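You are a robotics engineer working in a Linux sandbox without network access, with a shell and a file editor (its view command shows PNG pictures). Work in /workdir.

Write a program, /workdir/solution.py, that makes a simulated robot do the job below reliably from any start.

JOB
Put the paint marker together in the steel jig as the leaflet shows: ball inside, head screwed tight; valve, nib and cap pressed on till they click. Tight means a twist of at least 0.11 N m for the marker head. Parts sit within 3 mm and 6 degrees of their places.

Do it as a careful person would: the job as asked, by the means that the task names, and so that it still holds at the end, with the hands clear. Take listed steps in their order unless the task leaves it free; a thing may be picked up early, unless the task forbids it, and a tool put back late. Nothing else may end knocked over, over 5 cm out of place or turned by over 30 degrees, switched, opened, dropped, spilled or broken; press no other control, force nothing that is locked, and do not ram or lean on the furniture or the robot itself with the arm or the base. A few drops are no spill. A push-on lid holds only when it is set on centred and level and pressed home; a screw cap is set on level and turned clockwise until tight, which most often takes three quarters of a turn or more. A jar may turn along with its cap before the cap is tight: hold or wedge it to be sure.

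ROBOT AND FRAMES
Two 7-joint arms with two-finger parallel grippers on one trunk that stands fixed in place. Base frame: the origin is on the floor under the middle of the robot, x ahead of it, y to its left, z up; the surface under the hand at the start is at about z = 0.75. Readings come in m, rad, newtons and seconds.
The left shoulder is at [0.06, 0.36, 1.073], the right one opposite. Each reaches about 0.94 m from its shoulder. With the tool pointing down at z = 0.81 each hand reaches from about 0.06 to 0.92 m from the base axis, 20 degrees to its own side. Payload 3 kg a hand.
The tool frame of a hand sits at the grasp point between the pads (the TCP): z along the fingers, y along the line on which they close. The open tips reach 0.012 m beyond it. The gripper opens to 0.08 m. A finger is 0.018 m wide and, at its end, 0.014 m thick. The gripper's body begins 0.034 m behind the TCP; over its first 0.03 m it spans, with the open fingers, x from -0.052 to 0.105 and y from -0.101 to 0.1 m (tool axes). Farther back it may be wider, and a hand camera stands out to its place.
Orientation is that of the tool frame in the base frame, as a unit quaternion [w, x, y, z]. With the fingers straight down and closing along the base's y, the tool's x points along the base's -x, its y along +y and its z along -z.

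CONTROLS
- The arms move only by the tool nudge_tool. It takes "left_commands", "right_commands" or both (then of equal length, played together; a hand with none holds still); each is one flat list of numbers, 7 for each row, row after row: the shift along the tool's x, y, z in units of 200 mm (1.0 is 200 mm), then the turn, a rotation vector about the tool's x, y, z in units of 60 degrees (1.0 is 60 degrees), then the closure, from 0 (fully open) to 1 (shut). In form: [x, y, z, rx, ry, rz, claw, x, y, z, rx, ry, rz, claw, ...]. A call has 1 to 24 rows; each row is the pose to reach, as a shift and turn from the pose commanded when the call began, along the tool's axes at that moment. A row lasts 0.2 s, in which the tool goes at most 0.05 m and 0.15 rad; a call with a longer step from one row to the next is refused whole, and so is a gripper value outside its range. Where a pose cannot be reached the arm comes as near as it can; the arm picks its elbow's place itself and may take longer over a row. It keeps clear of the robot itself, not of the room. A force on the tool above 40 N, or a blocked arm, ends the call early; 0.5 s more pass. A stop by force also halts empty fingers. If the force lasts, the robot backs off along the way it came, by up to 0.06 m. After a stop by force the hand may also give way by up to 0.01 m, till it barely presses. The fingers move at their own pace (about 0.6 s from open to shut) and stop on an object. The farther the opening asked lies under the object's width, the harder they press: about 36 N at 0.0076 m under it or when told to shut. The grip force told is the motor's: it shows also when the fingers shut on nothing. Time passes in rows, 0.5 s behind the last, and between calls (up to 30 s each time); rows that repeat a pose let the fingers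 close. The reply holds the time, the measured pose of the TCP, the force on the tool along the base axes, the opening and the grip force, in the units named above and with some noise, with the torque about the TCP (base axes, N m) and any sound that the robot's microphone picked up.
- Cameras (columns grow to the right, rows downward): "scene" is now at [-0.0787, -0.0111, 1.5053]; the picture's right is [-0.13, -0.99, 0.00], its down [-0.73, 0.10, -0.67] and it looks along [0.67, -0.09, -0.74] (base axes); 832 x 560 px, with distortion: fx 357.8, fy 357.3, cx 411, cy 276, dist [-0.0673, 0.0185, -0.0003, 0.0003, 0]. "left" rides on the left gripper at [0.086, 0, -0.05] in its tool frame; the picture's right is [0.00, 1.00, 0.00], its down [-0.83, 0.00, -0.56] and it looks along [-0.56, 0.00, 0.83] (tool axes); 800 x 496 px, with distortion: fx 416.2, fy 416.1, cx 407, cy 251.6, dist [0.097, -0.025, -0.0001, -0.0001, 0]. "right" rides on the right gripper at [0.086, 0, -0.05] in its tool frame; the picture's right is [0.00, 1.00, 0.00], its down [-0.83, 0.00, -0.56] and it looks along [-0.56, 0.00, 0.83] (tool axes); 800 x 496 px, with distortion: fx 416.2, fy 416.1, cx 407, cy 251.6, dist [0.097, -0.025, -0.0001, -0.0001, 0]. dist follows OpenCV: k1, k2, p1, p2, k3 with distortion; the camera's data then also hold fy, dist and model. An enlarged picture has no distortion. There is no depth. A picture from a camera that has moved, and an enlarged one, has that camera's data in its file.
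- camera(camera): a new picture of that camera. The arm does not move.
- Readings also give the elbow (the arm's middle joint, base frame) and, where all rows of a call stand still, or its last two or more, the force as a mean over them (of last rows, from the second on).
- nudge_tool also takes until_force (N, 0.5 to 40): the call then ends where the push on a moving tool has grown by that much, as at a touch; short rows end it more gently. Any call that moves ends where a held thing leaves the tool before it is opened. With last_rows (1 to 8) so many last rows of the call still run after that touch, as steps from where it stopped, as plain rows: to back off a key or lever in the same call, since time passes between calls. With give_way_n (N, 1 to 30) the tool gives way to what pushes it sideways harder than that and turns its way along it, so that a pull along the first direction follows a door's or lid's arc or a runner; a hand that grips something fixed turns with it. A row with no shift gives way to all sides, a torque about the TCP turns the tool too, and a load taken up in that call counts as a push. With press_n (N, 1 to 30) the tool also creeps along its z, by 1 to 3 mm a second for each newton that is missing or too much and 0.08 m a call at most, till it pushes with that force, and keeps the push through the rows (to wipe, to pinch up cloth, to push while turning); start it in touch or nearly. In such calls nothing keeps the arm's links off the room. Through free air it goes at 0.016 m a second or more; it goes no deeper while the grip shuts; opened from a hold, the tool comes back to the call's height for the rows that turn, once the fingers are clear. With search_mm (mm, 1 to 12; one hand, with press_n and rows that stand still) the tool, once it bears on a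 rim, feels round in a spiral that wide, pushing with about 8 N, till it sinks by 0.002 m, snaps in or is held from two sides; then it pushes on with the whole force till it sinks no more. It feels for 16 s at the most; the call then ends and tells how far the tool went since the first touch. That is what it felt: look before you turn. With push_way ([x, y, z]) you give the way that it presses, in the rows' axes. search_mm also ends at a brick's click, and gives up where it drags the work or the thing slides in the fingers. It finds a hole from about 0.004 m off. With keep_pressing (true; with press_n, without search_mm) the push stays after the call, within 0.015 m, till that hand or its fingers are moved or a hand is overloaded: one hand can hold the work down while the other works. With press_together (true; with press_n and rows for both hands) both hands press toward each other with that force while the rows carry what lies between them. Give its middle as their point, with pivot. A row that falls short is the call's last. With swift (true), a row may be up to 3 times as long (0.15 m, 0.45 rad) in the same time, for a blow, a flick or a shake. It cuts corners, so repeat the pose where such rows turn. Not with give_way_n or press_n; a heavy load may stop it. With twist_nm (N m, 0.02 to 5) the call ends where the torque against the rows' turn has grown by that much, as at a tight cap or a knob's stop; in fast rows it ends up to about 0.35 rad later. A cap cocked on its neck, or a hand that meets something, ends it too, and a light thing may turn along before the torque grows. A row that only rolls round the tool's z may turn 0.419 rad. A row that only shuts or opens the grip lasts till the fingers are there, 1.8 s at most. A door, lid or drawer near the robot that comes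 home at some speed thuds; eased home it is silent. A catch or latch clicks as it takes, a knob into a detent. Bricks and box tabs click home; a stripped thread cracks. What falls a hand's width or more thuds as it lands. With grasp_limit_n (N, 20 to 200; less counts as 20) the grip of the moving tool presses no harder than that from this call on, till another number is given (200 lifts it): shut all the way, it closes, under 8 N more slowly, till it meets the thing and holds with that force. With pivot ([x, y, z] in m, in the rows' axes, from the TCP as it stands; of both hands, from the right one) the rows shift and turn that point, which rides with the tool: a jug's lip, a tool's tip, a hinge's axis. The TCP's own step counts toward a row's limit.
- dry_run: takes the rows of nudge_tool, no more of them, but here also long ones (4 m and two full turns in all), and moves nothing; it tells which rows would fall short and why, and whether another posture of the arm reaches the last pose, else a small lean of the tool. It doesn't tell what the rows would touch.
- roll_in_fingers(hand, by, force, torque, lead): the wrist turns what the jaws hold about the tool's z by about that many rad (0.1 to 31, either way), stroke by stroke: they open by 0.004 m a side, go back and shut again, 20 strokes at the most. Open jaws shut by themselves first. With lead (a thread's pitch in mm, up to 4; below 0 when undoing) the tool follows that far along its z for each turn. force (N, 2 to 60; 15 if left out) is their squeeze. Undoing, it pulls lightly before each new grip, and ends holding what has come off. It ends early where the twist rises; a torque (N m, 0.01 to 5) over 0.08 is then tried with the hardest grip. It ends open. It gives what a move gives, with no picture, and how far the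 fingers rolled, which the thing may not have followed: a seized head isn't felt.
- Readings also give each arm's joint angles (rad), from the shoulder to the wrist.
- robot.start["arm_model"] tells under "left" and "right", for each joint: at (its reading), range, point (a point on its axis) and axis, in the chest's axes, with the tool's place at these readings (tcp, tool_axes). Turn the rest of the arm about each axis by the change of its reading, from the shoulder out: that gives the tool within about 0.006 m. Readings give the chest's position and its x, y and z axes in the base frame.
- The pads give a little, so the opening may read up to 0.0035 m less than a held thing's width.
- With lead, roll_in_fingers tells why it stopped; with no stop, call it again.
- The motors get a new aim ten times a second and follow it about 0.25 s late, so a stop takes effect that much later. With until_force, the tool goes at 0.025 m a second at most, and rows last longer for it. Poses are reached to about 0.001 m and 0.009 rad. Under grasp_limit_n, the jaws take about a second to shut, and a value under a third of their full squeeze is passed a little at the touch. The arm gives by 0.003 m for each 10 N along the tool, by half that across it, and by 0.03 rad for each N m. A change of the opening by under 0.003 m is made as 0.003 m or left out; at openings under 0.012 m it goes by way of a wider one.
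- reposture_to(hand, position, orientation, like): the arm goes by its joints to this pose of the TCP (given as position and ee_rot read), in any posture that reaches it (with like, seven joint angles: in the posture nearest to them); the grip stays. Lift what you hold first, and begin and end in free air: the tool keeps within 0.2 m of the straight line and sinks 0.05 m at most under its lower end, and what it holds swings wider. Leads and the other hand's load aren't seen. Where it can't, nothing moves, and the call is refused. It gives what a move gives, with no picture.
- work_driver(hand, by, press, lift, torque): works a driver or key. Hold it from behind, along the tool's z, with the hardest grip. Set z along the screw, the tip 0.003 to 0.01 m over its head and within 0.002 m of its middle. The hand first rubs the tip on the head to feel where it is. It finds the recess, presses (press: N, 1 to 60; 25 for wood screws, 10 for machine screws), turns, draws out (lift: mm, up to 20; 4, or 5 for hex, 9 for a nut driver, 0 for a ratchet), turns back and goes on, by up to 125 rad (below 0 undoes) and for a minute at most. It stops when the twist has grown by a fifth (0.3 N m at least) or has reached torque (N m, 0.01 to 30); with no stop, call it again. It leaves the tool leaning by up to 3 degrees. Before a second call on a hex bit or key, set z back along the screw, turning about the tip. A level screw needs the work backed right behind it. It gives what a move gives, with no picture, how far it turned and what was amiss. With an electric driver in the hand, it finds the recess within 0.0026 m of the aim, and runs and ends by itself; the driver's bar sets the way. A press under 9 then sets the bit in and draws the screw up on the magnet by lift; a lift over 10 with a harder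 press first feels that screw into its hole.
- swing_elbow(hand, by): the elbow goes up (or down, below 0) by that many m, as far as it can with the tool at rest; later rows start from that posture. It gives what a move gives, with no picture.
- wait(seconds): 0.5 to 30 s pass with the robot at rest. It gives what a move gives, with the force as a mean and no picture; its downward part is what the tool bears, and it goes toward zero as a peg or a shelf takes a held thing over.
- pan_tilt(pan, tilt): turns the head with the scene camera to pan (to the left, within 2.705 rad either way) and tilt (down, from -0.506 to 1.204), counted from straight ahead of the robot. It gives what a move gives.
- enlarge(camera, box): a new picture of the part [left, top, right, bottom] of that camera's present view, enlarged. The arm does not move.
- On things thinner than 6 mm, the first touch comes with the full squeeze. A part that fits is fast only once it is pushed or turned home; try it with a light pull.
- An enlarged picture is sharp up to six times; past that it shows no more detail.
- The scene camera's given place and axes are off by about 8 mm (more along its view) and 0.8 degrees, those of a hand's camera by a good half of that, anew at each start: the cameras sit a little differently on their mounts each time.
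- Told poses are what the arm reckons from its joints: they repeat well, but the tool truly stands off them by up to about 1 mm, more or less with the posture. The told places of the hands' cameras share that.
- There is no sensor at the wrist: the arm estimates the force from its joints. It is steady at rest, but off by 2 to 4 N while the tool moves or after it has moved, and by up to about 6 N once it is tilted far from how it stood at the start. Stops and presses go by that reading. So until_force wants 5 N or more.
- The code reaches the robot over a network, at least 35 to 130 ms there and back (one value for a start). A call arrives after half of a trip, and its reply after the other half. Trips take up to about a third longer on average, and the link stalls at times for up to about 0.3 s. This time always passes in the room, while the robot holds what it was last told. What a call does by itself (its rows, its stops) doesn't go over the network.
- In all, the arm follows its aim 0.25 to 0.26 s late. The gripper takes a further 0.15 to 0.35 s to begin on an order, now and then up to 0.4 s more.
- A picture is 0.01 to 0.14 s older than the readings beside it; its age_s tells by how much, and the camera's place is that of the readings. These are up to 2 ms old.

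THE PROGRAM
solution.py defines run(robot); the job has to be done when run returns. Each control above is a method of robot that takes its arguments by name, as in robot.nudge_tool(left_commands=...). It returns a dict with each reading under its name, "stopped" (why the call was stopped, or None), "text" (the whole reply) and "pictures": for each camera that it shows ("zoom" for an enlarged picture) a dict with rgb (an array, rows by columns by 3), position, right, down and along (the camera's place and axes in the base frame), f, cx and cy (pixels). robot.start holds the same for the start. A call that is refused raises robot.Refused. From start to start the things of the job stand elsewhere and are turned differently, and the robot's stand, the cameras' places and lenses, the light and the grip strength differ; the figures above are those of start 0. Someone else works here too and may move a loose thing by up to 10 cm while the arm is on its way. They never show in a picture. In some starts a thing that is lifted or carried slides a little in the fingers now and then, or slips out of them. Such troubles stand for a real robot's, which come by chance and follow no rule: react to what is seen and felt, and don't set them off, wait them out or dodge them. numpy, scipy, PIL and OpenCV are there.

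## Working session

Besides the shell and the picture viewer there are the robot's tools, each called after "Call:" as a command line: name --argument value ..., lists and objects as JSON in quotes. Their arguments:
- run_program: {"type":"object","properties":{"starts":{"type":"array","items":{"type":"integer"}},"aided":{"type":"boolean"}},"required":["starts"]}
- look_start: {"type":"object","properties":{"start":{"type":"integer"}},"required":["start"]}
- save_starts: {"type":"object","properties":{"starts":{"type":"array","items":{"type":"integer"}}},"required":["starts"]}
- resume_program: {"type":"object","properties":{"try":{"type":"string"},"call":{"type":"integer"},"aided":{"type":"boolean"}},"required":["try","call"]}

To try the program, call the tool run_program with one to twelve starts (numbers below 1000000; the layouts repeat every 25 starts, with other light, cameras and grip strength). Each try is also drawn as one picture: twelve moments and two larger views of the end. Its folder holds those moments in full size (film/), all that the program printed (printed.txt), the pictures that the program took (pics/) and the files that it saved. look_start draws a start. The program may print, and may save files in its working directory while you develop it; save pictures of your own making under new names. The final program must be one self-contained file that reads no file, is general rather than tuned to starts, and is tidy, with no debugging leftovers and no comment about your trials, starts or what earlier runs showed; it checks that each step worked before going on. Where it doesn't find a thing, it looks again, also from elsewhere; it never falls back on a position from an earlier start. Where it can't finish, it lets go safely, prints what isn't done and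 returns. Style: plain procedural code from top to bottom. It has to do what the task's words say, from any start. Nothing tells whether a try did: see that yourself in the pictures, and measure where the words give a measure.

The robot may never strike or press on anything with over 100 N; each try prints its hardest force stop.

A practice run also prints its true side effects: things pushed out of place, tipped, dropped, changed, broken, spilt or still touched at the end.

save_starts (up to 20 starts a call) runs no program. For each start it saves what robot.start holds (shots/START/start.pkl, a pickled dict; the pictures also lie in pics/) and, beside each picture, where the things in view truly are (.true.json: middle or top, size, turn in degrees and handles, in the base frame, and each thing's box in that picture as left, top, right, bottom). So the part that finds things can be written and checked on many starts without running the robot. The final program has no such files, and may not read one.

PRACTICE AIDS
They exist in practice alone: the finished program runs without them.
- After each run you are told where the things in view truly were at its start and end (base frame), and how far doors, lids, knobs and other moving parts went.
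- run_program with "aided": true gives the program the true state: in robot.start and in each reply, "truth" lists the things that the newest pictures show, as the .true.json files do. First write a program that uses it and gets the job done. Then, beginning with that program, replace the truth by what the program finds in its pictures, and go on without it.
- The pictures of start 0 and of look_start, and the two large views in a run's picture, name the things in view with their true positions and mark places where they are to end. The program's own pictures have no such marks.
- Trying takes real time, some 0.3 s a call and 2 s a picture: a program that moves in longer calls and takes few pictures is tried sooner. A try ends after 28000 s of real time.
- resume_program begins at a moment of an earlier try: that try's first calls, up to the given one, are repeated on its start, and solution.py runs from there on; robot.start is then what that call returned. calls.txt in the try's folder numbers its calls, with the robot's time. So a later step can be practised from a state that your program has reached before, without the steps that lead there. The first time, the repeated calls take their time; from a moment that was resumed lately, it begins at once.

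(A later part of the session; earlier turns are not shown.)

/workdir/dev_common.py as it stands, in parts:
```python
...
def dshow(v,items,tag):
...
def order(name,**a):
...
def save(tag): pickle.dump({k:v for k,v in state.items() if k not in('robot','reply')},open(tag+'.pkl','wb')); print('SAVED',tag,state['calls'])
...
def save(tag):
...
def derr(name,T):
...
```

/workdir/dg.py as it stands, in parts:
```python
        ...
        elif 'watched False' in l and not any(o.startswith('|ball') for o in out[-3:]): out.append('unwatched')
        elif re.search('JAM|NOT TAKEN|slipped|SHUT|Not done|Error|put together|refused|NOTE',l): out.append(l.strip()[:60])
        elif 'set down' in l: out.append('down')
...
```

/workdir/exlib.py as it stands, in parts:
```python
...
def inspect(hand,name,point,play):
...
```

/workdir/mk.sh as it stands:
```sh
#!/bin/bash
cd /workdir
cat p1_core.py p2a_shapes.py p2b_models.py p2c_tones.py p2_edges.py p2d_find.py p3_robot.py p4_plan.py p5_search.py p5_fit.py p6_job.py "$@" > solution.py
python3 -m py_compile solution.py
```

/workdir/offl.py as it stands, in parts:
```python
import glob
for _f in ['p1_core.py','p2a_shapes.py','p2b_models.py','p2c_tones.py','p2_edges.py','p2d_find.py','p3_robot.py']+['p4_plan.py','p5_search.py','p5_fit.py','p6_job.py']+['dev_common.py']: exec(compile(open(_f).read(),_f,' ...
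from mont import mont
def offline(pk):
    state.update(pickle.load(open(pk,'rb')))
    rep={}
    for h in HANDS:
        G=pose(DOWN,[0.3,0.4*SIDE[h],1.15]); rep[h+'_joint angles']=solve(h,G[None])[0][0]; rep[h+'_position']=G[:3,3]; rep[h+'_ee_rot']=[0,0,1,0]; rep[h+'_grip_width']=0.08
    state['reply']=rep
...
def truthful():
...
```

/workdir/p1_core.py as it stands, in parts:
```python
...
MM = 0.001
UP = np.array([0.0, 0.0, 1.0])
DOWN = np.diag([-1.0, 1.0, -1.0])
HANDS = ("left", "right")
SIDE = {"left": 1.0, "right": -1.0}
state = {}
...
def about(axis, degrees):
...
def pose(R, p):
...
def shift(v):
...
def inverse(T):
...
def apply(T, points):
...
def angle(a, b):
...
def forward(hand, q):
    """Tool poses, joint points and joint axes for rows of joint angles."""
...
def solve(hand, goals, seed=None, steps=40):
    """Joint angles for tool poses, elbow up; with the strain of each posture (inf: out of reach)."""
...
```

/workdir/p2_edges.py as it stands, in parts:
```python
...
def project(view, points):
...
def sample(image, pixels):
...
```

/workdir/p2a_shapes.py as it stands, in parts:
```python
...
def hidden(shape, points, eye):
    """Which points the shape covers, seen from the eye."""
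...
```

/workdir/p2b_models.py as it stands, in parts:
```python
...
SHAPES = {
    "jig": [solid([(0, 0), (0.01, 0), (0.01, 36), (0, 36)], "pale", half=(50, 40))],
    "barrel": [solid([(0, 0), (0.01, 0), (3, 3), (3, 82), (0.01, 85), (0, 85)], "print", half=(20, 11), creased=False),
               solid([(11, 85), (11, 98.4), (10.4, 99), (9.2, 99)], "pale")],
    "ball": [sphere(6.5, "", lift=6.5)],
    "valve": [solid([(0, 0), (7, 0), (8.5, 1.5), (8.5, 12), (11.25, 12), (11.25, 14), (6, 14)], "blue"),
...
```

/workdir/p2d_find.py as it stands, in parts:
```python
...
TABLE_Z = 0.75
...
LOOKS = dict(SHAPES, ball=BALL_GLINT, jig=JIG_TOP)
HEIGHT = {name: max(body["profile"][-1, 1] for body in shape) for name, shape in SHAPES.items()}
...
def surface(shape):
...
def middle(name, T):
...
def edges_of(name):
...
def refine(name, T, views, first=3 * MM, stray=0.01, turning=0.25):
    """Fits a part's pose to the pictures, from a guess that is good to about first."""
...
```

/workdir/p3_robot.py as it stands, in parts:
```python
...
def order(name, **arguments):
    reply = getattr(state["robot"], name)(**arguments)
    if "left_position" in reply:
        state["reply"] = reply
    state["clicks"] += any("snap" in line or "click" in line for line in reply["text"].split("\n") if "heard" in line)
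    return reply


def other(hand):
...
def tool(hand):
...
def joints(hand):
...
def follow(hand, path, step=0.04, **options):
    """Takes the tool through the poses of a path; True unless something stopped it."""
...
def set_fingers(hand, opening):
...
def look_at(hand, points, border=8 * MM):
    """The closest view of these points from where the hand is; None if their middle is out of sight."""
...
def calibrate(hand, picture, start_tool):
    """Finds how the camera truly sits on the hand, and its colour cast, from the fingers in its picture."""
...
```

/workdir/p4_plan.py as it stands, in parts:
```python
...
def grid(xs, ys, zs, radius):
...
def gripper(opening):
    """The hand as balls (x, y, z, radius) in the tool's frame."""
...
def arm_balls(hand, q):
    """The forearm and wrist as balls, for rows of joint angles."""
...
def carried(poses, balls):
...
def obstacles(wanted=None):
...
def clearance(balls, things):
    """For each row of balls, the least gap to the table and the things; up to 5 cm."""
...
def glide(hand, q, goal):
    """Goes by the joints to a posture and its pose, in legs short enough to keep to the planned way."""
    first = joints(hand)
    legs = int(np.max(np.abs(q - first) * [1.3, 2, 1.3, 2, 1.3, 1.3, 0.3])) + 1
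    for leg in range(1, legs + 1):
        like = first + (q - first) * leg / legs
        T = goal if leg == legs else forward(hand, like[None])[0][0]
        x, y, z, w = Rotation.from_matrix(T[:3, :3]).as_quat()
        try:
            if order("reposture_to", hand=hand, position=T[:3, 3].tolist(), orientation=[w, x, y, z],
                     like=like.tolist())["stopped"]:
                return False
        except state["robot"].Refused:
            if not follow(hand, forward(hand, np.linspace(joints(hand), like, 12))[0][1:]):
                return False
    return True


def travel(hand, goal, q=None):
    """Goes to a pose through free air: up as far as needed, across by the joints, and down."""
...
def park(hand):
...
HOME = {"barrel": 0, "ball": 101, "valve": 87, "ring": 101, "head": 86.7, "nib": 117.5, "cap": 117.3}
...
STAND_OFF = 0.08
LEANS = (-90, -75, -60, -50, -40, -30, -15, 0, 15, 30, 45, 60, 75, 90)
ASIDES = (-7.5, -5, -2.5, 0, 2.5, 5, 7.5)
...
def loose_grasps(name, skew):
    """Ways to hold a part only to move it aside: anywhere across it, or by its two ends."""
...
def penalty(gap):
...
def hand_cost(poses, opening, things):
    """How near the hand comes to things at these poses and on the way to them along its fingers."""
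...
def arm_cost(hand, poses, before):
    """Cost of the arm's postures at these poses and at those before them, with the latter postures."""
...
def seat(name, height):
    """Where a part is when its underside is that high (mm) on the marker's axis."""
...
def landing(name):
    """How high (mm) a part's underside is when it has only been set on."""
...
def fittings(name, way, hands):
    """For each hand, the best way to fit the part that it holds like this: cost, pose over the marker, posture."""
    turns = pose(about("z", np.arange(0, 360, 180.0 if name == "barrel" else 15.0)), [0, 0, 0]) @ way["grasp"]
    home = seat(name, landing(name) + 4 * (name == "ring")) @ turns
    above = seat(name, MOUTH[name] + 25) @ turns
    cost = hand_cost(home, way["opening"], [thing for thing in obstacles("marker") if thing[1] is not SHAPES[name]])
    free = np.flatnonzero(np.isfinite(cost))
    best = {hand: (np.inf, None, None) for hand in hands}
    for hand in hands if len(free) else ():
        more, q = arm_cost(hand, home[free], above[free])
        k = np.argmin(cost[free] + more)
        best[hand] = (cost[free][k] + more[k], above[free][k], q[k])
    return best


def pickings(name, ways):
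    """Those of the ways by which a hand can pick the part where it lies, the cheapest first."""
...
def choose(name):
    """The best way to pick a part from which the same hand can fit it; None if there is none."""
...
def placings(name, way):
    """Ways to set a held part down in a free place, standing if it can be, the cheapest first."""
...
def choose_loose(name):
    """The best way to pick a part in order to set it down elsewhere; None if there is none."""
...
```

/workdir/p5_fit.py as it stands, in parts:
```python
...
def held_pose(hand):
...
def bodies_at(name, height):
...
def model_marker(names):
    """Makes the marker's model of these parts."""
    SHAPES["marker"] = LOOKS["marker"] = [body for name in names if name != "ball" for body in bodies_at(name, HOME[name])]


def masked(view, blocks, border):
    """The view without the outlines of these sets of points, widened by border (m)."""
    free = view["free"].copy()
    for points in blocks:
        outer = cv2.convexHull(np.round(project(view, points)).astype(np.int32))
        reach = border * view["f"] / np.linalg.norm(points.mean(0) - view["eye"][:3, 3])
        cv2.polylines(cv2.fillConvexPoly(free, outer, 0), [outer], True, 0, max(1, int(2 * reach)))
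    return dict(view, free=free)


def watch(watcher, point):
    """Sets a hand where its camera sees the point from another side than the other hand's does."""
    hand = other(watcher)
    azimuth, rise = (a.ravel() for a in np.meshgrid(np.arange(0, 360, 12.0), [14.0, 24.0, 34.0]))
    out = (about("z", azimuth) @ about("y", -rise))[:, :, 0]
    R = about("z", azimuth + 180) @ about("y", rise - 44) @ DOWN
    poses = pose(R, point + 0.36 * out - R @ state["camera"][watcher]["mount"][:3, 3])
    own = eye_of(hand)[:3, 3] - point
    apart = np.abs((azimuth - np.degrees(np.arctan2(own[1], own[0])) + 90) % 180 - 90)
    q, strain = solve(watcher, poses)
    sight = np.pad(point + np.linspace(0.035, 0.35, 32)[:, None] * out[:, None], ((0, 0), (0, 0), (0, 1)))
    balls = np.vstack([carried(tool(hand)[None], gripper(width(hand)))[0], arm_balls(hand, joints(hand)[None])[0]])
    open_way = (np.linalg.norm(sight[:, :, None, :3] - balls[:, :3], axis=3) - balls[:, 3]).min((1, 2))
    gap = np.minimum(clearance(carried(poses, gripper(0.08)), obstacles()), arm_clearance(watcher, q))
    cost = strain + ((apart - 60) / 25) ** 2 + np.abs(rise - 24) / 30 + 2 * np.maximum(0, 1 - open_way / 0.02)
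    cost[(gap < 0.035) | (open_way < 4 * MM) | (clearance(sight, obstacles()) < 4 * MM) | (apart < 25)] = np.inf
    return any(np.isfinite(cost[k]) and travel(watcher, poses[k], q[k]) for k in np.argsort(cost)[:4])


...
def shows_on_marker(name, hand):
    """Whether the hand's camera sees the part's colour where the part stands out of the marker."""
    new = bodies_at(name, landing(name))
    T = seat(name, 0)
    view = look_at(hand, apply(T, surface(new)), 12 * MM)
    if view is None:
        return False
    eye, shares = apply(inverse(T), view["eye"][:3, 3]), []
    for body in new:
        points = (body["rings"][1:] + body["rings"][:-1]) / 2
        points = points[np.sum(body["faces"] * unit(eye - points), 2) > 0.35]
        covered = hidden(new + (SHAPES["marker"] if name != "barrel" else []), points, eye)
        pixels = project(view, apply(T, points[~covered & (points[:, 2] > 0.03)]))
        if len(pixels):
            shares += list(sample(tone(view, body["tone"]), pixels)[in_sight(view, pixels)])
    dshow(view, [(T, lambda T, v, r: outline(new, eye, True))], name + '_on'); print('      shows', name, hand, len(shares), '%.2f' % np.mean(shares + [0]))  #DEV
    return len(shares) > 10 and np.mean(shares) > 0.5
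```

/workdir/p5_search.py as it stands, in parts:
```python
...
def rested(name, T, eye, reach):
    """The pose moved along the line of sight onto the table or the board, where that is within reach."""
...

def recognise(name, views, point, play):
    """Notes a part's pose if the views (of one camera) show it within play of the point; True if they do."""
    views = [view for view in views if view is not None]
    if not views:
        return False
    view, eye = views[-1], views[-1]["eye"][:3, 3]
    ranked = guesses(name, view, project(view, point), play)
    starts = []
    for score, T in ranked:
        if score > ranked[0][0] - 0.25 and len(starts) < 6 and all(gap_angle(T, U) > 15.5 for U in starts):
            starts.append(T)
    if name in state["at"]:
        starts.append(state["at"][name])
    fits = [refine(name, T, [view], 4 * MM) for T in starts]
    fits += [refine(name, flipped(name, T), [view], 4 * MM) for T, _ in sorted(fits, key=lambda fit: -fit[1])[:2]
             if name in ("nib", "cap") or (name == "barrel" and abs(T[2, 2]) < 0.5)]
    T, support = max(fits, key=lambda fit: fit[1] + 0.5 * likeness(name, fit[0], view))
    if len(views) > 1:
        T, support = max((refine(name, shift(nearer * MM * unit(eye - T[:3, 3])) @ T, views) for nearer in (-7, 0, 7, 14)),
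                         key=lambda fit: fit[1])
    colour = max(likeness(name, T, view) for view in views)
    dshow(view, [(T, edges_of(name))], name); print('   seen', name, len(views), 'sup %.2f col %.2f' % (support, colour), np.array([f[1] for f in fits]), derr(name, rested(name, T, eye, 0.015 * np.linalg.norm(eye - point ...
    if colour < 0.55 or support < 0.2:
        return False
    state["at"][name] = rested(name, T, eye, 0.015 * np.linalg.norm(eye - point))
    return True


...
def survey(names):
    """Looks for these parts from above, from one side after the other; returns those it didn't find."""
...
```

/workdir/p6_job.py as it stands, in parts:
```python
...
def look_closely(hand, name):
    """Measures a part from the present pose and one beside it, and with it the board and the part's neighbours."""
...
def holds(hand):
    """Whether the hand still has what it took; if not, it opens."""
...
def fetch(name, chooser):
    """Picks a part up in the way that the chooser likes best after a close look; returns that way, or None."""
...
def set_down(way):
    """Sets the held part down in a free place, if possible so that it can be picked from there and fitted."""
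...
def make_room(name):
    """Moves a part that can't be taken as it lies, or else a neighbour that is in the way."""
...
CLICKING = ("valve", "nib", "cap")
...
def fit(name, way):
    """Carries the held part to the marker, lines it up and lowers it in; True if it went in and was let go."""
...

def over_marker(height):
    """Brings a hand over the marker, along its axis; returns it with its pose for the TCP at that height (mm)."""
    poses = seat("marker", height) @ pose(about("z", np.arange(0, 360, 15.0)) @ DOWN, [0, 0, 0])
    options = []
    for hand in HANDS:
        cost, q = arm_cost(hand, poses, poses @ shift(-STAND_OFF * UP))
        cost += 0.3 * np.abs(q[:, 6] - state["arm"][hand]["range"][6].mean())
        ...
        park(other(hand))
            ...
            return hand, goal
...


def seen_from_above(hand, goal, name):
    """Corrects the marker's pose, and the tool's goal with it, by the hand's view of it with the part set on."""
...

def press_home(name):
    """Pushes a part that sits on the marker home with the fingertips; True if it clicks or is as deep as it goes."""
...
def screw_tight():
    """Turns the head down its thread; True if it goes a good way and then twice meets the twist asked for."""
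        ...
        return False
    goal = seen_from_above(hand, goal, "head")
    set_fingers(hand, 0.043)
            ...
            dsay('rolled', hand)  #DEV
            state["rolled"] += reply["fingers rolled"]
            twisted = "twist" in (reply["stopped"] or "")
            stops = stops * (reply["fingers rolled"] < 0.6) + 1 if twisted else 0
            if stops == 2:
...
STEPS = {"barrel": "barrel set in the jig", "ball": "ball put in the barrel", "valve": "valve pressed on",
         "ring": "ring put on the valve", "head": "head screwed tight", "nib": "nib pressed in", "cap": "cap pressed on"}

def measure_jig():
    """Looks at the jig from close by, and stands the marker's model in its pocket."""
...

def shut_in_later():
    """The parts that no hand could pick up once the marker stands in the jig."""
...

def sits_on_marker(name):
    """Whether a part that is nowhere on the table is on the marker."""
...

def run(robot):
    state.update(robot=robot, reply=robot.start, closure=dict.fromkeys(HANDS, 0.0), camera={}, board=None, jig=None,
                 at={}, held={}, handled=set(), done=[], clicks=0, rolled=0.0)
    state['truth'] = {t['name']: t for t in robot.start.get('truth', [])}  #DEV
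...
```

View /workdir/tmp/m.png

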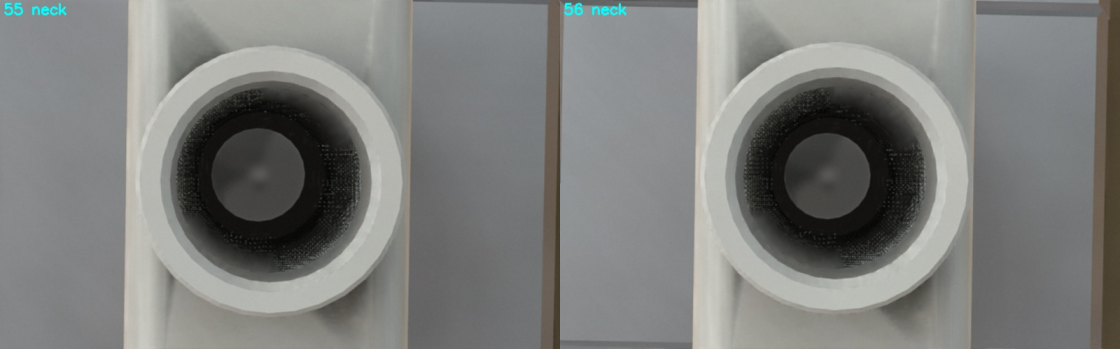

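```bash
cd /workdir && cat > t21.py <<'E'
exec(open('offl.py').read())
offline('runs/023_start0/ball.pkl'); model_marker(state['done'])
w=choose('valve'); print(w['hand'],w['kind'])
c,above,q=fittings('valve',w,['right'])['right']; print(c,above[:3,3],above[:3,2],q)
def setq(h,q):
    T=forward(h,q[None])[0][0]; x,y,z,ww=Rotation.from_matrix(T[:3,:3]).as_quat()
    state['reply'].update({h+'_joint angles':q,h+'_position':T[:3,3],h+'_ee_rot':[ww,x,y,z]})
setq('right',q); state['reply']['right_grip_width']=0.011
state['at'].pop('valve'); state['held']['right']=('valve',inverse(w['grasp']))
import inspect
src=open('p5_fit.py').read(); a=src.index('def watch('); b=src.index('    return any(np.isfinite(cost[k]) and travel')
exec(src[a:b]+'    return locals()\n')
L=watch('left',held_pose('right')[:3,3])
for k in range(len(L['cost'])):
    if np.isfinite(L['strain'][k]): print(L['azimuth'][k],L['rise'][k],'apart %.0f strain %.1f gap %.0f open %.0f sight %.0f'%(L['apart'][k],L['strain'][k],L['gap'][k]*1e3,L['open_way'][k]*1e3,clearance(L['sight'],obstacles())[k]*1e3),L['cost'][k])
E
python3 t21.py; sed -n 236,256p runs/023_start0/calls.txt | tr '\n' ';'
```

```text
right (14.8, 90, 5, 0)
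0.6124489240499436 [ 0.61 -0.12  0.92] [ 0.12 -0.99  0.01] [ 0.91  0.97 -0.21  1.38 -0.98  1.93 -0.75]
60.0 14.0 apart 45 strain 0.0 gap 20 open -3 sight 41 inf
72.0 14.0 apart 33 strain 0.0 gap -21 open -14 sight 41 inf
84.0 14.0 apart 21 strain 0.1 gap -51 open -37 sight 41 inf
96.0 14.0 apart 9 strain 0.1 gap -52 open -57 sight 41 inf
108.0 14.0 apart 3 strain 0.1 gap -56 open -42 sight 41 inf
120.0 14.0 apart 15 strain 0.3 gap -63 open -32 sight 41 inf
132.0 14.0 apart 27 strain 1.0 gap -64 open -21 sight 41 inf
144.0 14.0 apart 39 strain 1.0 gap -85 open -21 sight 41 inf
156.0 14.0 apart 51 strain 0.4 gap -77 open -8 sight 41 inf
168.0 14.0 apart 63 strain 0.1 gap -82 open 8 sight 41 inf
180.0 14.0 apart 75 strain 0.2 gap -80 open 15 sight 41 inf
192.0 14.0 apart 87 strain 0.5 gap -148 open 15 sight 41 inf
204.0 14.0 apart 81 strain 0.8 gap -125 open 15 sight 41 inf
60.0 24.0 apart 45 strain 0.0 gap 11 open -11 sight 45 inf
72.0 24.0 apart 33 strain 0.0 gap -27 open -10 sight 45 inf
84.0 24.0 apart 21 strain 0.0 gap -52 open -27 sight 45 inf
96.0 24.0 apart 9 strain 0.0 gap -50 open -37 sight 45 inf
108.0 24.0 apart 3 strain 0.0 gap -55 open -48 sight 45 inf
120.0 24.0 apart 15 strain 0.0 gap -66 open -39 sight 45 inf
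132.0 24.0 apart 27 strain 0.0 gap -91 open -31 sight 45 inf
144.0 24.0 apart 39 strain 0.0 gap -128 open -40 sight 45 inf
156.0 24.0 apart 51 strain 0.0 gap -107 open -20 sight 45 inf
168.0 24.0 apart 63 strain 0.0 gap -124 open 10 sight 45 inf
180.0 24.0 apart 75 strain 0.0 gap -108 open 12 sight 45 inf
192.0 24.0 apart 87 strain 0.0 gap -125 open 12 sight 45 inf
204.0 24.0 apart 81 strain 0.2 gap -102 open 12 sight 45 inf
216.0 24.0 apart 69 strain 0.6 gap -108 open 14 sight 45 inf
48.0 34.0 apart 57 strain 1.1 gap 50 open -8 sight 48 inf
60.0 34.0 apart 45 strain 0.0 gap 17 open -5 sight 48 inf
72.0 34.0 apart 33 strain 0.0 gap -11 open -6 sight 48 inf
84.0 34.0 apart 21 strain 0.0 gap -26 open -12 sight 48 inf
96.0 34.0 apart 9 strain 0.0 gap -44 open -43 sight 48 inf
108.0 34.0 apart 3 strain 0.0 gap -71 open -27 sight 48 inf
120.0 34.0 apart 15 strain 0.0 gap -74 open -16 sight 48 inf
132.0 34.0 apart 27 strain 0.0 gap -83 open -58 sight 48 inf
144.0 34.0 apart 39 strain 0.0 gap -99 open -33 sight 48 inf
156.0 34.0 apart 51 strain 0.0 gap -132 open -56 sight 48 inf
168.0 34.0 apart 63 strain 0.0 gap -118 open -44 sight 48 inf
180.0 34.0 apart 75 strain 0.0 gap -140 open -23 sight 48 inf
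192.0 34.0 apart 87 strain 0.0 gap -96 open 9 sight 48 inf
204.0 34.0 apart 81 strain 0.0 gap -74 open 9 sight 48 inf
216.0 34.0 apart 69 strain 0.2 gap -81 open 12 sight 48 inf
228.0 34.0 apart 57 strain 1.6 gap -89 open 15 sight 48 inf
236 308.2 s reposture_to;237 309.7 s reposture_to;238 311.0 s nudge_tool;239 311.1 s enlarge;240 312.2 s nudge_tool;241 312.3 s enlarge;242 312.4 s enlarge;243 313.2 s enlarge;244 315.8 s nudge_tool;245 317.1 s nudge_tool;246 318.5 s nudge_tool;247 323.2 s nudge_tool;248 324.2 s nudge_tool;249 324.9 s nudge_tool;250 326.5 s nudge_tool;251 328.6 s nudge_tool;252 331.2 s reposture_to;253 333.4 s reposture_to;254 334.7 s nudge_tool;255 341.6 s nudge_tool;256 343.1 s reposture_to;
```

```bash
cd /workdir && python3 - <<'E'
def sub(f,a,b,n=1):
    s=open(f).read(); assert s.count(a)>=1,(f,a); open(f,'w').write(s.replace(a,b) if n==0 else s.replace(a,b,n))
# refused orders
sub('p3_robot.py','''    reply = getattr(state["robot"], name)(**arguments)
''','''    try:
        reply = getattr(state["robot"], name)(**arguments)
    except state["robot"].Refused as refusal:
        return {"stopped": "refused", "text": str(refusal)}
''')
sub('p4_plan.py','''        try:
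            if order("reposture_to", hand=hand, position=T[:3, 3].tolist(), orientation=[w, x, y, z],
                     like=like.tolist())["stopped"]:
                return False
        except state["robot"].Refused:
            if not follow(hand, forward(hand, np.linspace(joints(hand), like, 12))[0][1:]):
                return False
''','''        stopped = order("reposture_to", hand=hand, position=T[:3, 3].tolist(), orientation=[w, x, y, z],
                        like=like.tolist())["stopped"]
        if stopped == "refused":
            stopped = not follow(hand, forward(hand, np.linspace(joints(hand), like, 12))[0][1:])
        if stopped:
            return False
''')
sub('p4_plan.py','0, 15, 30, 45, 60, 75, 90)','0, 15, 30, 45, 60)')
sub('p4_plan.py','''        k = np.argmin(cost[free] + more)
''','''        more += 2 * np.maximum(0, SIDE[hand] * home[free, 1, 2])
        k = np.argmin(cost[free] + more)
''')
sub('p5_fit.py','''    SHAPES["marker"] = LOOKS["marker"] = [body for name in names if name != "ball" for body in bodies_at(name, HOME[name])]
''','''    heights = {name: HOME[name] if name in state["done"] else landing(name) for name in names if name != "ball"}
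    SHAPES["marker"] = LOOKS["marker"] = [body for name in heights for body in bodies_at(name, heights[name])]
''')
sub('p5_fit.py','''hidden(new + (SHAPES["marker"] if name != "barrel" else []), points, eye)''','''hidden(SHAPES["marker"], points, eye)''')
# recognise keeps a close measure
sub('p5_search.py','''    if not views:
        return False
    view, eye''','''    if not views:
        return False
    if name == "jig" and "marker" in state["at"]:
        upper = surface(SHAPES["marker"]).clip([-1, -1, 0.024])
        views = [masked(view, [apply(state["at"]["marker"], upper)], 2 * MM) for view in views]
    view, eye''')
sub('p5_search.py','''    state["at"][name] = rested(name, T, eye, 0.015 * np.linalg.norm(eye - point))
    return True
''','''    far = np.linalg.norm(eye - point)
    T = rested(name, T, eye, 0.015 * far)
    if not (far > 0.35 and name in state["at"] and agree(name, T, state["at"][name])):
        state["at"][name] = T
    return True
''')
sub('p5_search.py','''def recognise(''','''def agree(name, T, U):
    """Whether two poses of a part are the same, as far as a view from afar tells."""
    twisted = name in ("jig", "barrel") and abs(T[:3, 0] @ U[:3, 0]) < 0.995
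    return np.linalg.norm(middle(name, T) - middle(name, U)) < 8 * MM and angle(T[:3, 2], U[:3, 2]) < 7 and not twisted


def recognise(''')
s=open('p5_fit.py').read(); a=s.index('def masked('); b=s.index('def watch('); m=s[a:b]
open('p5_fit.py','w').write(s[:a]+s[b:])
sub('p5_search.py','def agree(',m+'def agree(')

s=open('p6_job.py').read()
a=s.index('def over_marker('); b=s.index('def press_home(')
s=s[:a]+'''def over_marker(height, by_camera=False):
    """Brings a hand, or its camera, over the marker, pointing down its axis.

    Returns the hand and its pose for going on to that height (mm).
    """
    poses = seat("marker", height) @ pose(about("z", np.arange(0, 360, 15.0)) @ DOWN, [0, 0, 0])
    options = []
    for hand in HANDS:
        frame = inverse(state["camera"][hand]["mount"]) if by_camera else np.eye(4)
        goals, before = poses @ frame, poses @ shift(-STAND_OFF * UP) @ frame
        cost, q = arm_cost(hand, goals, before)
        cost += 0.3 * np.abs(q[:, 6] - state["arm"][hand]["range"][6].mean())
        options += [(cost[k], hand, goals[k], before[k], q[k]) for k in np.argsort(cost)[:2] if np.isfinite(cost[k])]
    for _, hand, goal, before, q in sorted(options, key=lambda option: option[0]):
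        park(other(hand))
        set_fingers(hand, 0.08)
        if travel(hand, before, q):
            return hand, goal
    return None, None


def seen_from_above(hand, goal):
    """Corrects the marker's pose, and the tool's goal with it, by the hand's view of it."""
    before, points = state["at"]["marker"], surface(SHAPES["marker"])
    view = look_at(hand, apply(before, points[points[:, 2] > 0.08]), 0.015)
    T, support = refine("marker", before, [view], 3 * MM, 2.5 * MM, 0.008)
    dshow(view, [(T, edges_of('marker'))], 'above'); print('   above %.2f' % support, (apply(T, 0.12 * UP) - apply(before, 0.12 * UP)) * 1000)  #DEV
    state["at"]["marker"] = T if support > 0.3 else before
    return state["at"]["marker"] @ inverse(before) @ goal


def ball_inside():
    """Whether a look down the neck shows the ball, as a light disc on the barrel's dark floor."""
    hand = over_marker(170, by_camera=True)[0]
    if hand is None:
        return False
    circle = about("z", np.arange(0, 360, 15.0))[:, :, 0]
    view = look_at(hand, apply(seat("marker", 99), 0.011 * circle))
    light = np.log(cv2.GaussianBlur(view["rgb"].mean(2), (0, 0), 2) + 0.016)
    centres = grid(np.arange(-6, 7), np.arange(-6, 7), [0], 0)[:, None, :3]
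    inner, outer = (sample(light, project(view, apply(seat("marker", 10), centres + radius * MM * circle))) for radius in (4.8, 8))
    dshow(view, [], 'neck'); print('NOTE neck %.2f' % np.percentile(inner - outer, 25, axis=1).max())  #DEV
    return np.percentile(inner - outer, 25, axis=1).max() > 0.3


'''+s[b:]
s=s.replace('seen_from_above(hand, goal, name)','seen_from_above(hand, goal)').replace('seen_from_above(hand, goal, "head")','seen_from_above(hand, goal)')
s=s.replace('''state["rolled"] += reply["fingers rolled"]
''','''rolled = reply.get("fingers rolled", 0.0)
            state["rolled"] += rolled
''').replace('(reply["fingers rolled"] < 0.6)','(rolled < 0.6)')
a=s.index('def measure_jig('); b=s.index('def shut_in_later(')
s=s[:a]+'''def inspect(name):
    """Looks at a part from close above it; True if it is there."""
    point = middle(name, state["at"][name])
    poses = shift(point) @ pose(about("z", np.arange(-60, 61, 30.0)) @ DOWN, [0, 0, 0])
    for height, hand in itertools.product((0.17, 0.24), sorted(HANDS, key=lambda hand: -SIDE[hand] * point[1])):
        poses[:, 2, 3] = TABLE_Z + height
        q, cost = solve(hand, poses)
        cost += 0.1 * np.abs(np.arange(-2, 3)) + penalty(clearance(carried(poses, gripper(0.08)), obstacles()) - 0.03)
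        k = np.argmin(cost)
        if np.isfinite(cost[k]) and park(other(hand)) and travel(hand, poses[k], q[k]) and look_closely(hand, name):
            return True
    return False


def take_stock(names):
    """Looks where these parts and the jig are now; False if the jig is not to be found."""
    jig = state["at"].get("jig")
    if "jig" in survey(names + ["jig"]):
        return False
    if state["at"]["jig"] is not jig:
        if "marker" in state["at"]:
            state["at"]["marker"] = seat("barrel", 0)
        inspect("jig")
        print('NOTE jig', derr('jig', state['at']['jig']))  #DEV
        if "marker" in state["at"]:
            state["at"]["marker"] = seat("barrel", 0)
    return True


'''+s[b:]
a=s.index('def sits_on_marker('); b=s.index('def run(')
s=s[:a]+'''def is_on(name):
    """Whether a look from above shows the part on the marker, or in it."""
    if name == "ball":
        return ball_inside()
    hand = over_marker(landing(name) + HEIGHT[name] / MM + 12)[0]
    return hand is not None and shows_on_marker(name, hand)


def expect_on(name, on):
    """Reckons with the marker as it is with that part on it, or without."""
    model_marker(state["done"] + [name] * on)
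    if on:
        state["at"].setdefault("marker", seat("barrel", 0))
    elif name == "barrel":
        state["at"].pop("marker", None)


def put_on(name):
    """Takes a part that lies about and sets it on the marker; True if it is seen there afterwards."""
    expect_on(name, False)
    if choose(name) is None:
        if choose_loose(name) is None:
            inspect(name)
        if choose(name) is None:
            make_room(name)
            return False
    way = fetch(name, choose)
    if way is None:
        return False
    hand, fitted = way["hand"], fit(name, way)
    if holds(hand):
        set_down(way)
        return False
    expect_on(name, True)
    return fitted and (name != "ball" and shows_on_marker(name, hand) or is_on(name))


def mount(name):
    """Does one step of the leaflet, starting afresh from a look round whenever something goes amiss."""
    misses = 0
    for _ in range(10):
        clicks = state["clicks"]
        if state["held"] or misses > 2 or not take_stock(list(STEPS)[len(state["done"]):]):
            return False
        if name in state["at"]:
            if not put_on(name):
                continue
        else:
            expect_on(name, True)
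            if not is_on(name):
                misses += 1
                continue
        if name == "head":
            if screw_tight():
                return True
        elif name not in CLICKING or state["clicks"] > clicks or press_home(name):
            return True
    return False


def assemble():
    for hand in HANDS:
        calibrate(hand, state["robot"].start["pictures"][hand], tool(hand))
    if not take_stock(list(STEPS)):
        return
    save('s0')  #DEV
    for name in shut_in_later():
        print('SHUT IN', name)  #DEV
        for _ in range(4):
            if not state["held"] and name in shut_in_later():
                inspect(name)
                make_room(name)
                take_stock(list(STEPS))
    for name in STEPS:
        if not mount(name):
            return
        state["done"].append(name)
        model_marker(state["done"])
        if name == 'barrel': ball_inside()  #DEV
        save(name)  #DEV


'''+s[b:]
s=s.replace("board=None, jig=None,\n                 at={}, held={}, handled=set(), done","board=None,\n                 at={}, held={}, done")
open('p6_job.py','w').write(s)
E
sed -i 's/if .ball. in names.*//' dev_common.py; python3 - <<'E'
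s=open('/workdir/dg.py').read()
s=s.replace("out.append(l.strip()[:60])","out.append(l.strip()[:60] if 'NOTE jig' not in l else 'J'+''.join(re.findall(r'err (\\[.*?\\])',l)).replace(' ',',').replace(',,',',').replace('[,','['))")
open('/workdir/dg.py','w').write(s)
E
./mk.sh dev_common.py dev_run.py; python3 t20.py 2>&1 | tail -5
```

```text
Traceback (most recent call last):
  File "/workdir/t20.py", line 2, in <module>
    offline('runs/022_start11/s0.pkl'); truthful(); t0=time.time(); print(shut_in_later(),time.time()-t0); print(choose_loose('valve')); state['at'].pop('barrel'); w=choose_loose('valve'); print(w['hand'],w['kind'],w['cost'],w['q'],gap_angle(w['grasp'],w['approach']))
                                                                                                                                                                                                   ~^^^^^^^^
TypeError: 'NoneType' object is not subscriptable
```

```bash
cd /workdir && cat > t19.py <<'E'
exec(open('offl.py').read())
import sys
d,name=sys.argv[1:3]
offline(d); 
if len(sys.argv)>3: truthful()
print({n:(middle(n,T)*1000).round().tolist() for n,T in state['at'].items()}, state['at'][name][:3,2], state['board'][:3,3])
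for skew in (0,18,-18):
    ways=loose_grasps(name,skew)
    P=state['at'][name]@np.array([w['approach'] for w in ways]); ok=(P[:,2,2]<-0.55)&(np.abs(P[:,2,1])<0.55)
    c=np.array([hand_cost(P[k:k+1],ways[k]['opening'],obstacles(name))[0] if ok[k] else np.inf for k in range(len(P))]); f=np.flatnonzero(np.isfinite(c))
    print(skew,name,ok.sum(),len(f),{ways[k]['kind'][1] for k in f})
    if len(f):
      for h in HANDS:
        q,st=solve(h,P[f]); T=forward(h,q)[0]; miss=np.linalg.norm(T[:,:3,3]-P[f][:,:3,3],axis=1); k=miss.argmin()
        qb,sb=solve(h,P[f]@shift(-STAND_OFF*UP),q,12)
        print('   ',h,np.isfinite(st).sum(),np.isfinite(st+sb).sum(),'miss %.1f'%(miss[k]*1000),ways[f[k]]['kind'],q[k],'armgap',clearance(arm_balls(h,q),obstacles())[k])
    for w in pickings(name,ways)[:3]: print(w['hand'],w['kind'],w['cost'],len(placings(name,w)))
E
python3 t19.py runs/022_start11/s0.pkl valve t
```

```text
{'jig': [691.0, -149.0, 775.0], 'barrel': [805.0, -116.0, 808.0], 'head': [592.0, 27.0, 774.0], 'cap': [668.0, -10.0, 772.0], 'valve': [871.0, -17.0, 761.0], 'ring': [776.0, -30.0, 762.0], 'nib': [532.0, 20.0, 766.0], 'ball': [592.0, -57.0, 764.0]} [ 0.91  0.01 -0.42] [ 0.68 -0.05  0.75]
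0 valve 2400 35 {-90, 105, -75, -105, 90}
    left 0 0 miss 410.8 (np.float64(-4.8), -105, -5, 0) [0.43 1.61 0.2  0.58 0.06 2.29 0.5 ] armgap -0.01231182450539895
    right 0 0 miss 418.0 (np.float64(6.900000000000002), 105, 2.5, 0) [ 0.71  1.61 -0.5   0.58 -1.34  3.   -3.53] armgap -0.025943633576857687
18 valve 2140 35 {-90, 135, 105, -75, 120, 90}
    left 0 0 miss 234.5 (np.float64(-0.9000000000000004), 135, 7.5, 0) [ 0.48  1.61 -0.13  0.58 -0.05  1.12 -2.2 ] armgap -0.024828699715228247
    right 0 0 miss 124.5 (np.float64(-0.9000000000000004), 135, 7.5, 0) [ 0.44  1.53 -0.07  0.58 -0.03  0.96 -3.11] armgap 0.010702013870321242
-18 valve 2140 15 {90, -75, -90, -105}
    left 0 0 miss 453.3 (np.float64(3.0), -105, -5, 0) [ 0.97  1.61 -0.19  0.58 -1.25  3.   -0.73] armgap -0.037447541958300024
    right 0 0 miss 480.6 (np.float64(-4.8), -105, -2.5, 0) [0.39 1.61 1.09 0.58 2.08 2.91 1.96] armgap 0.05
```

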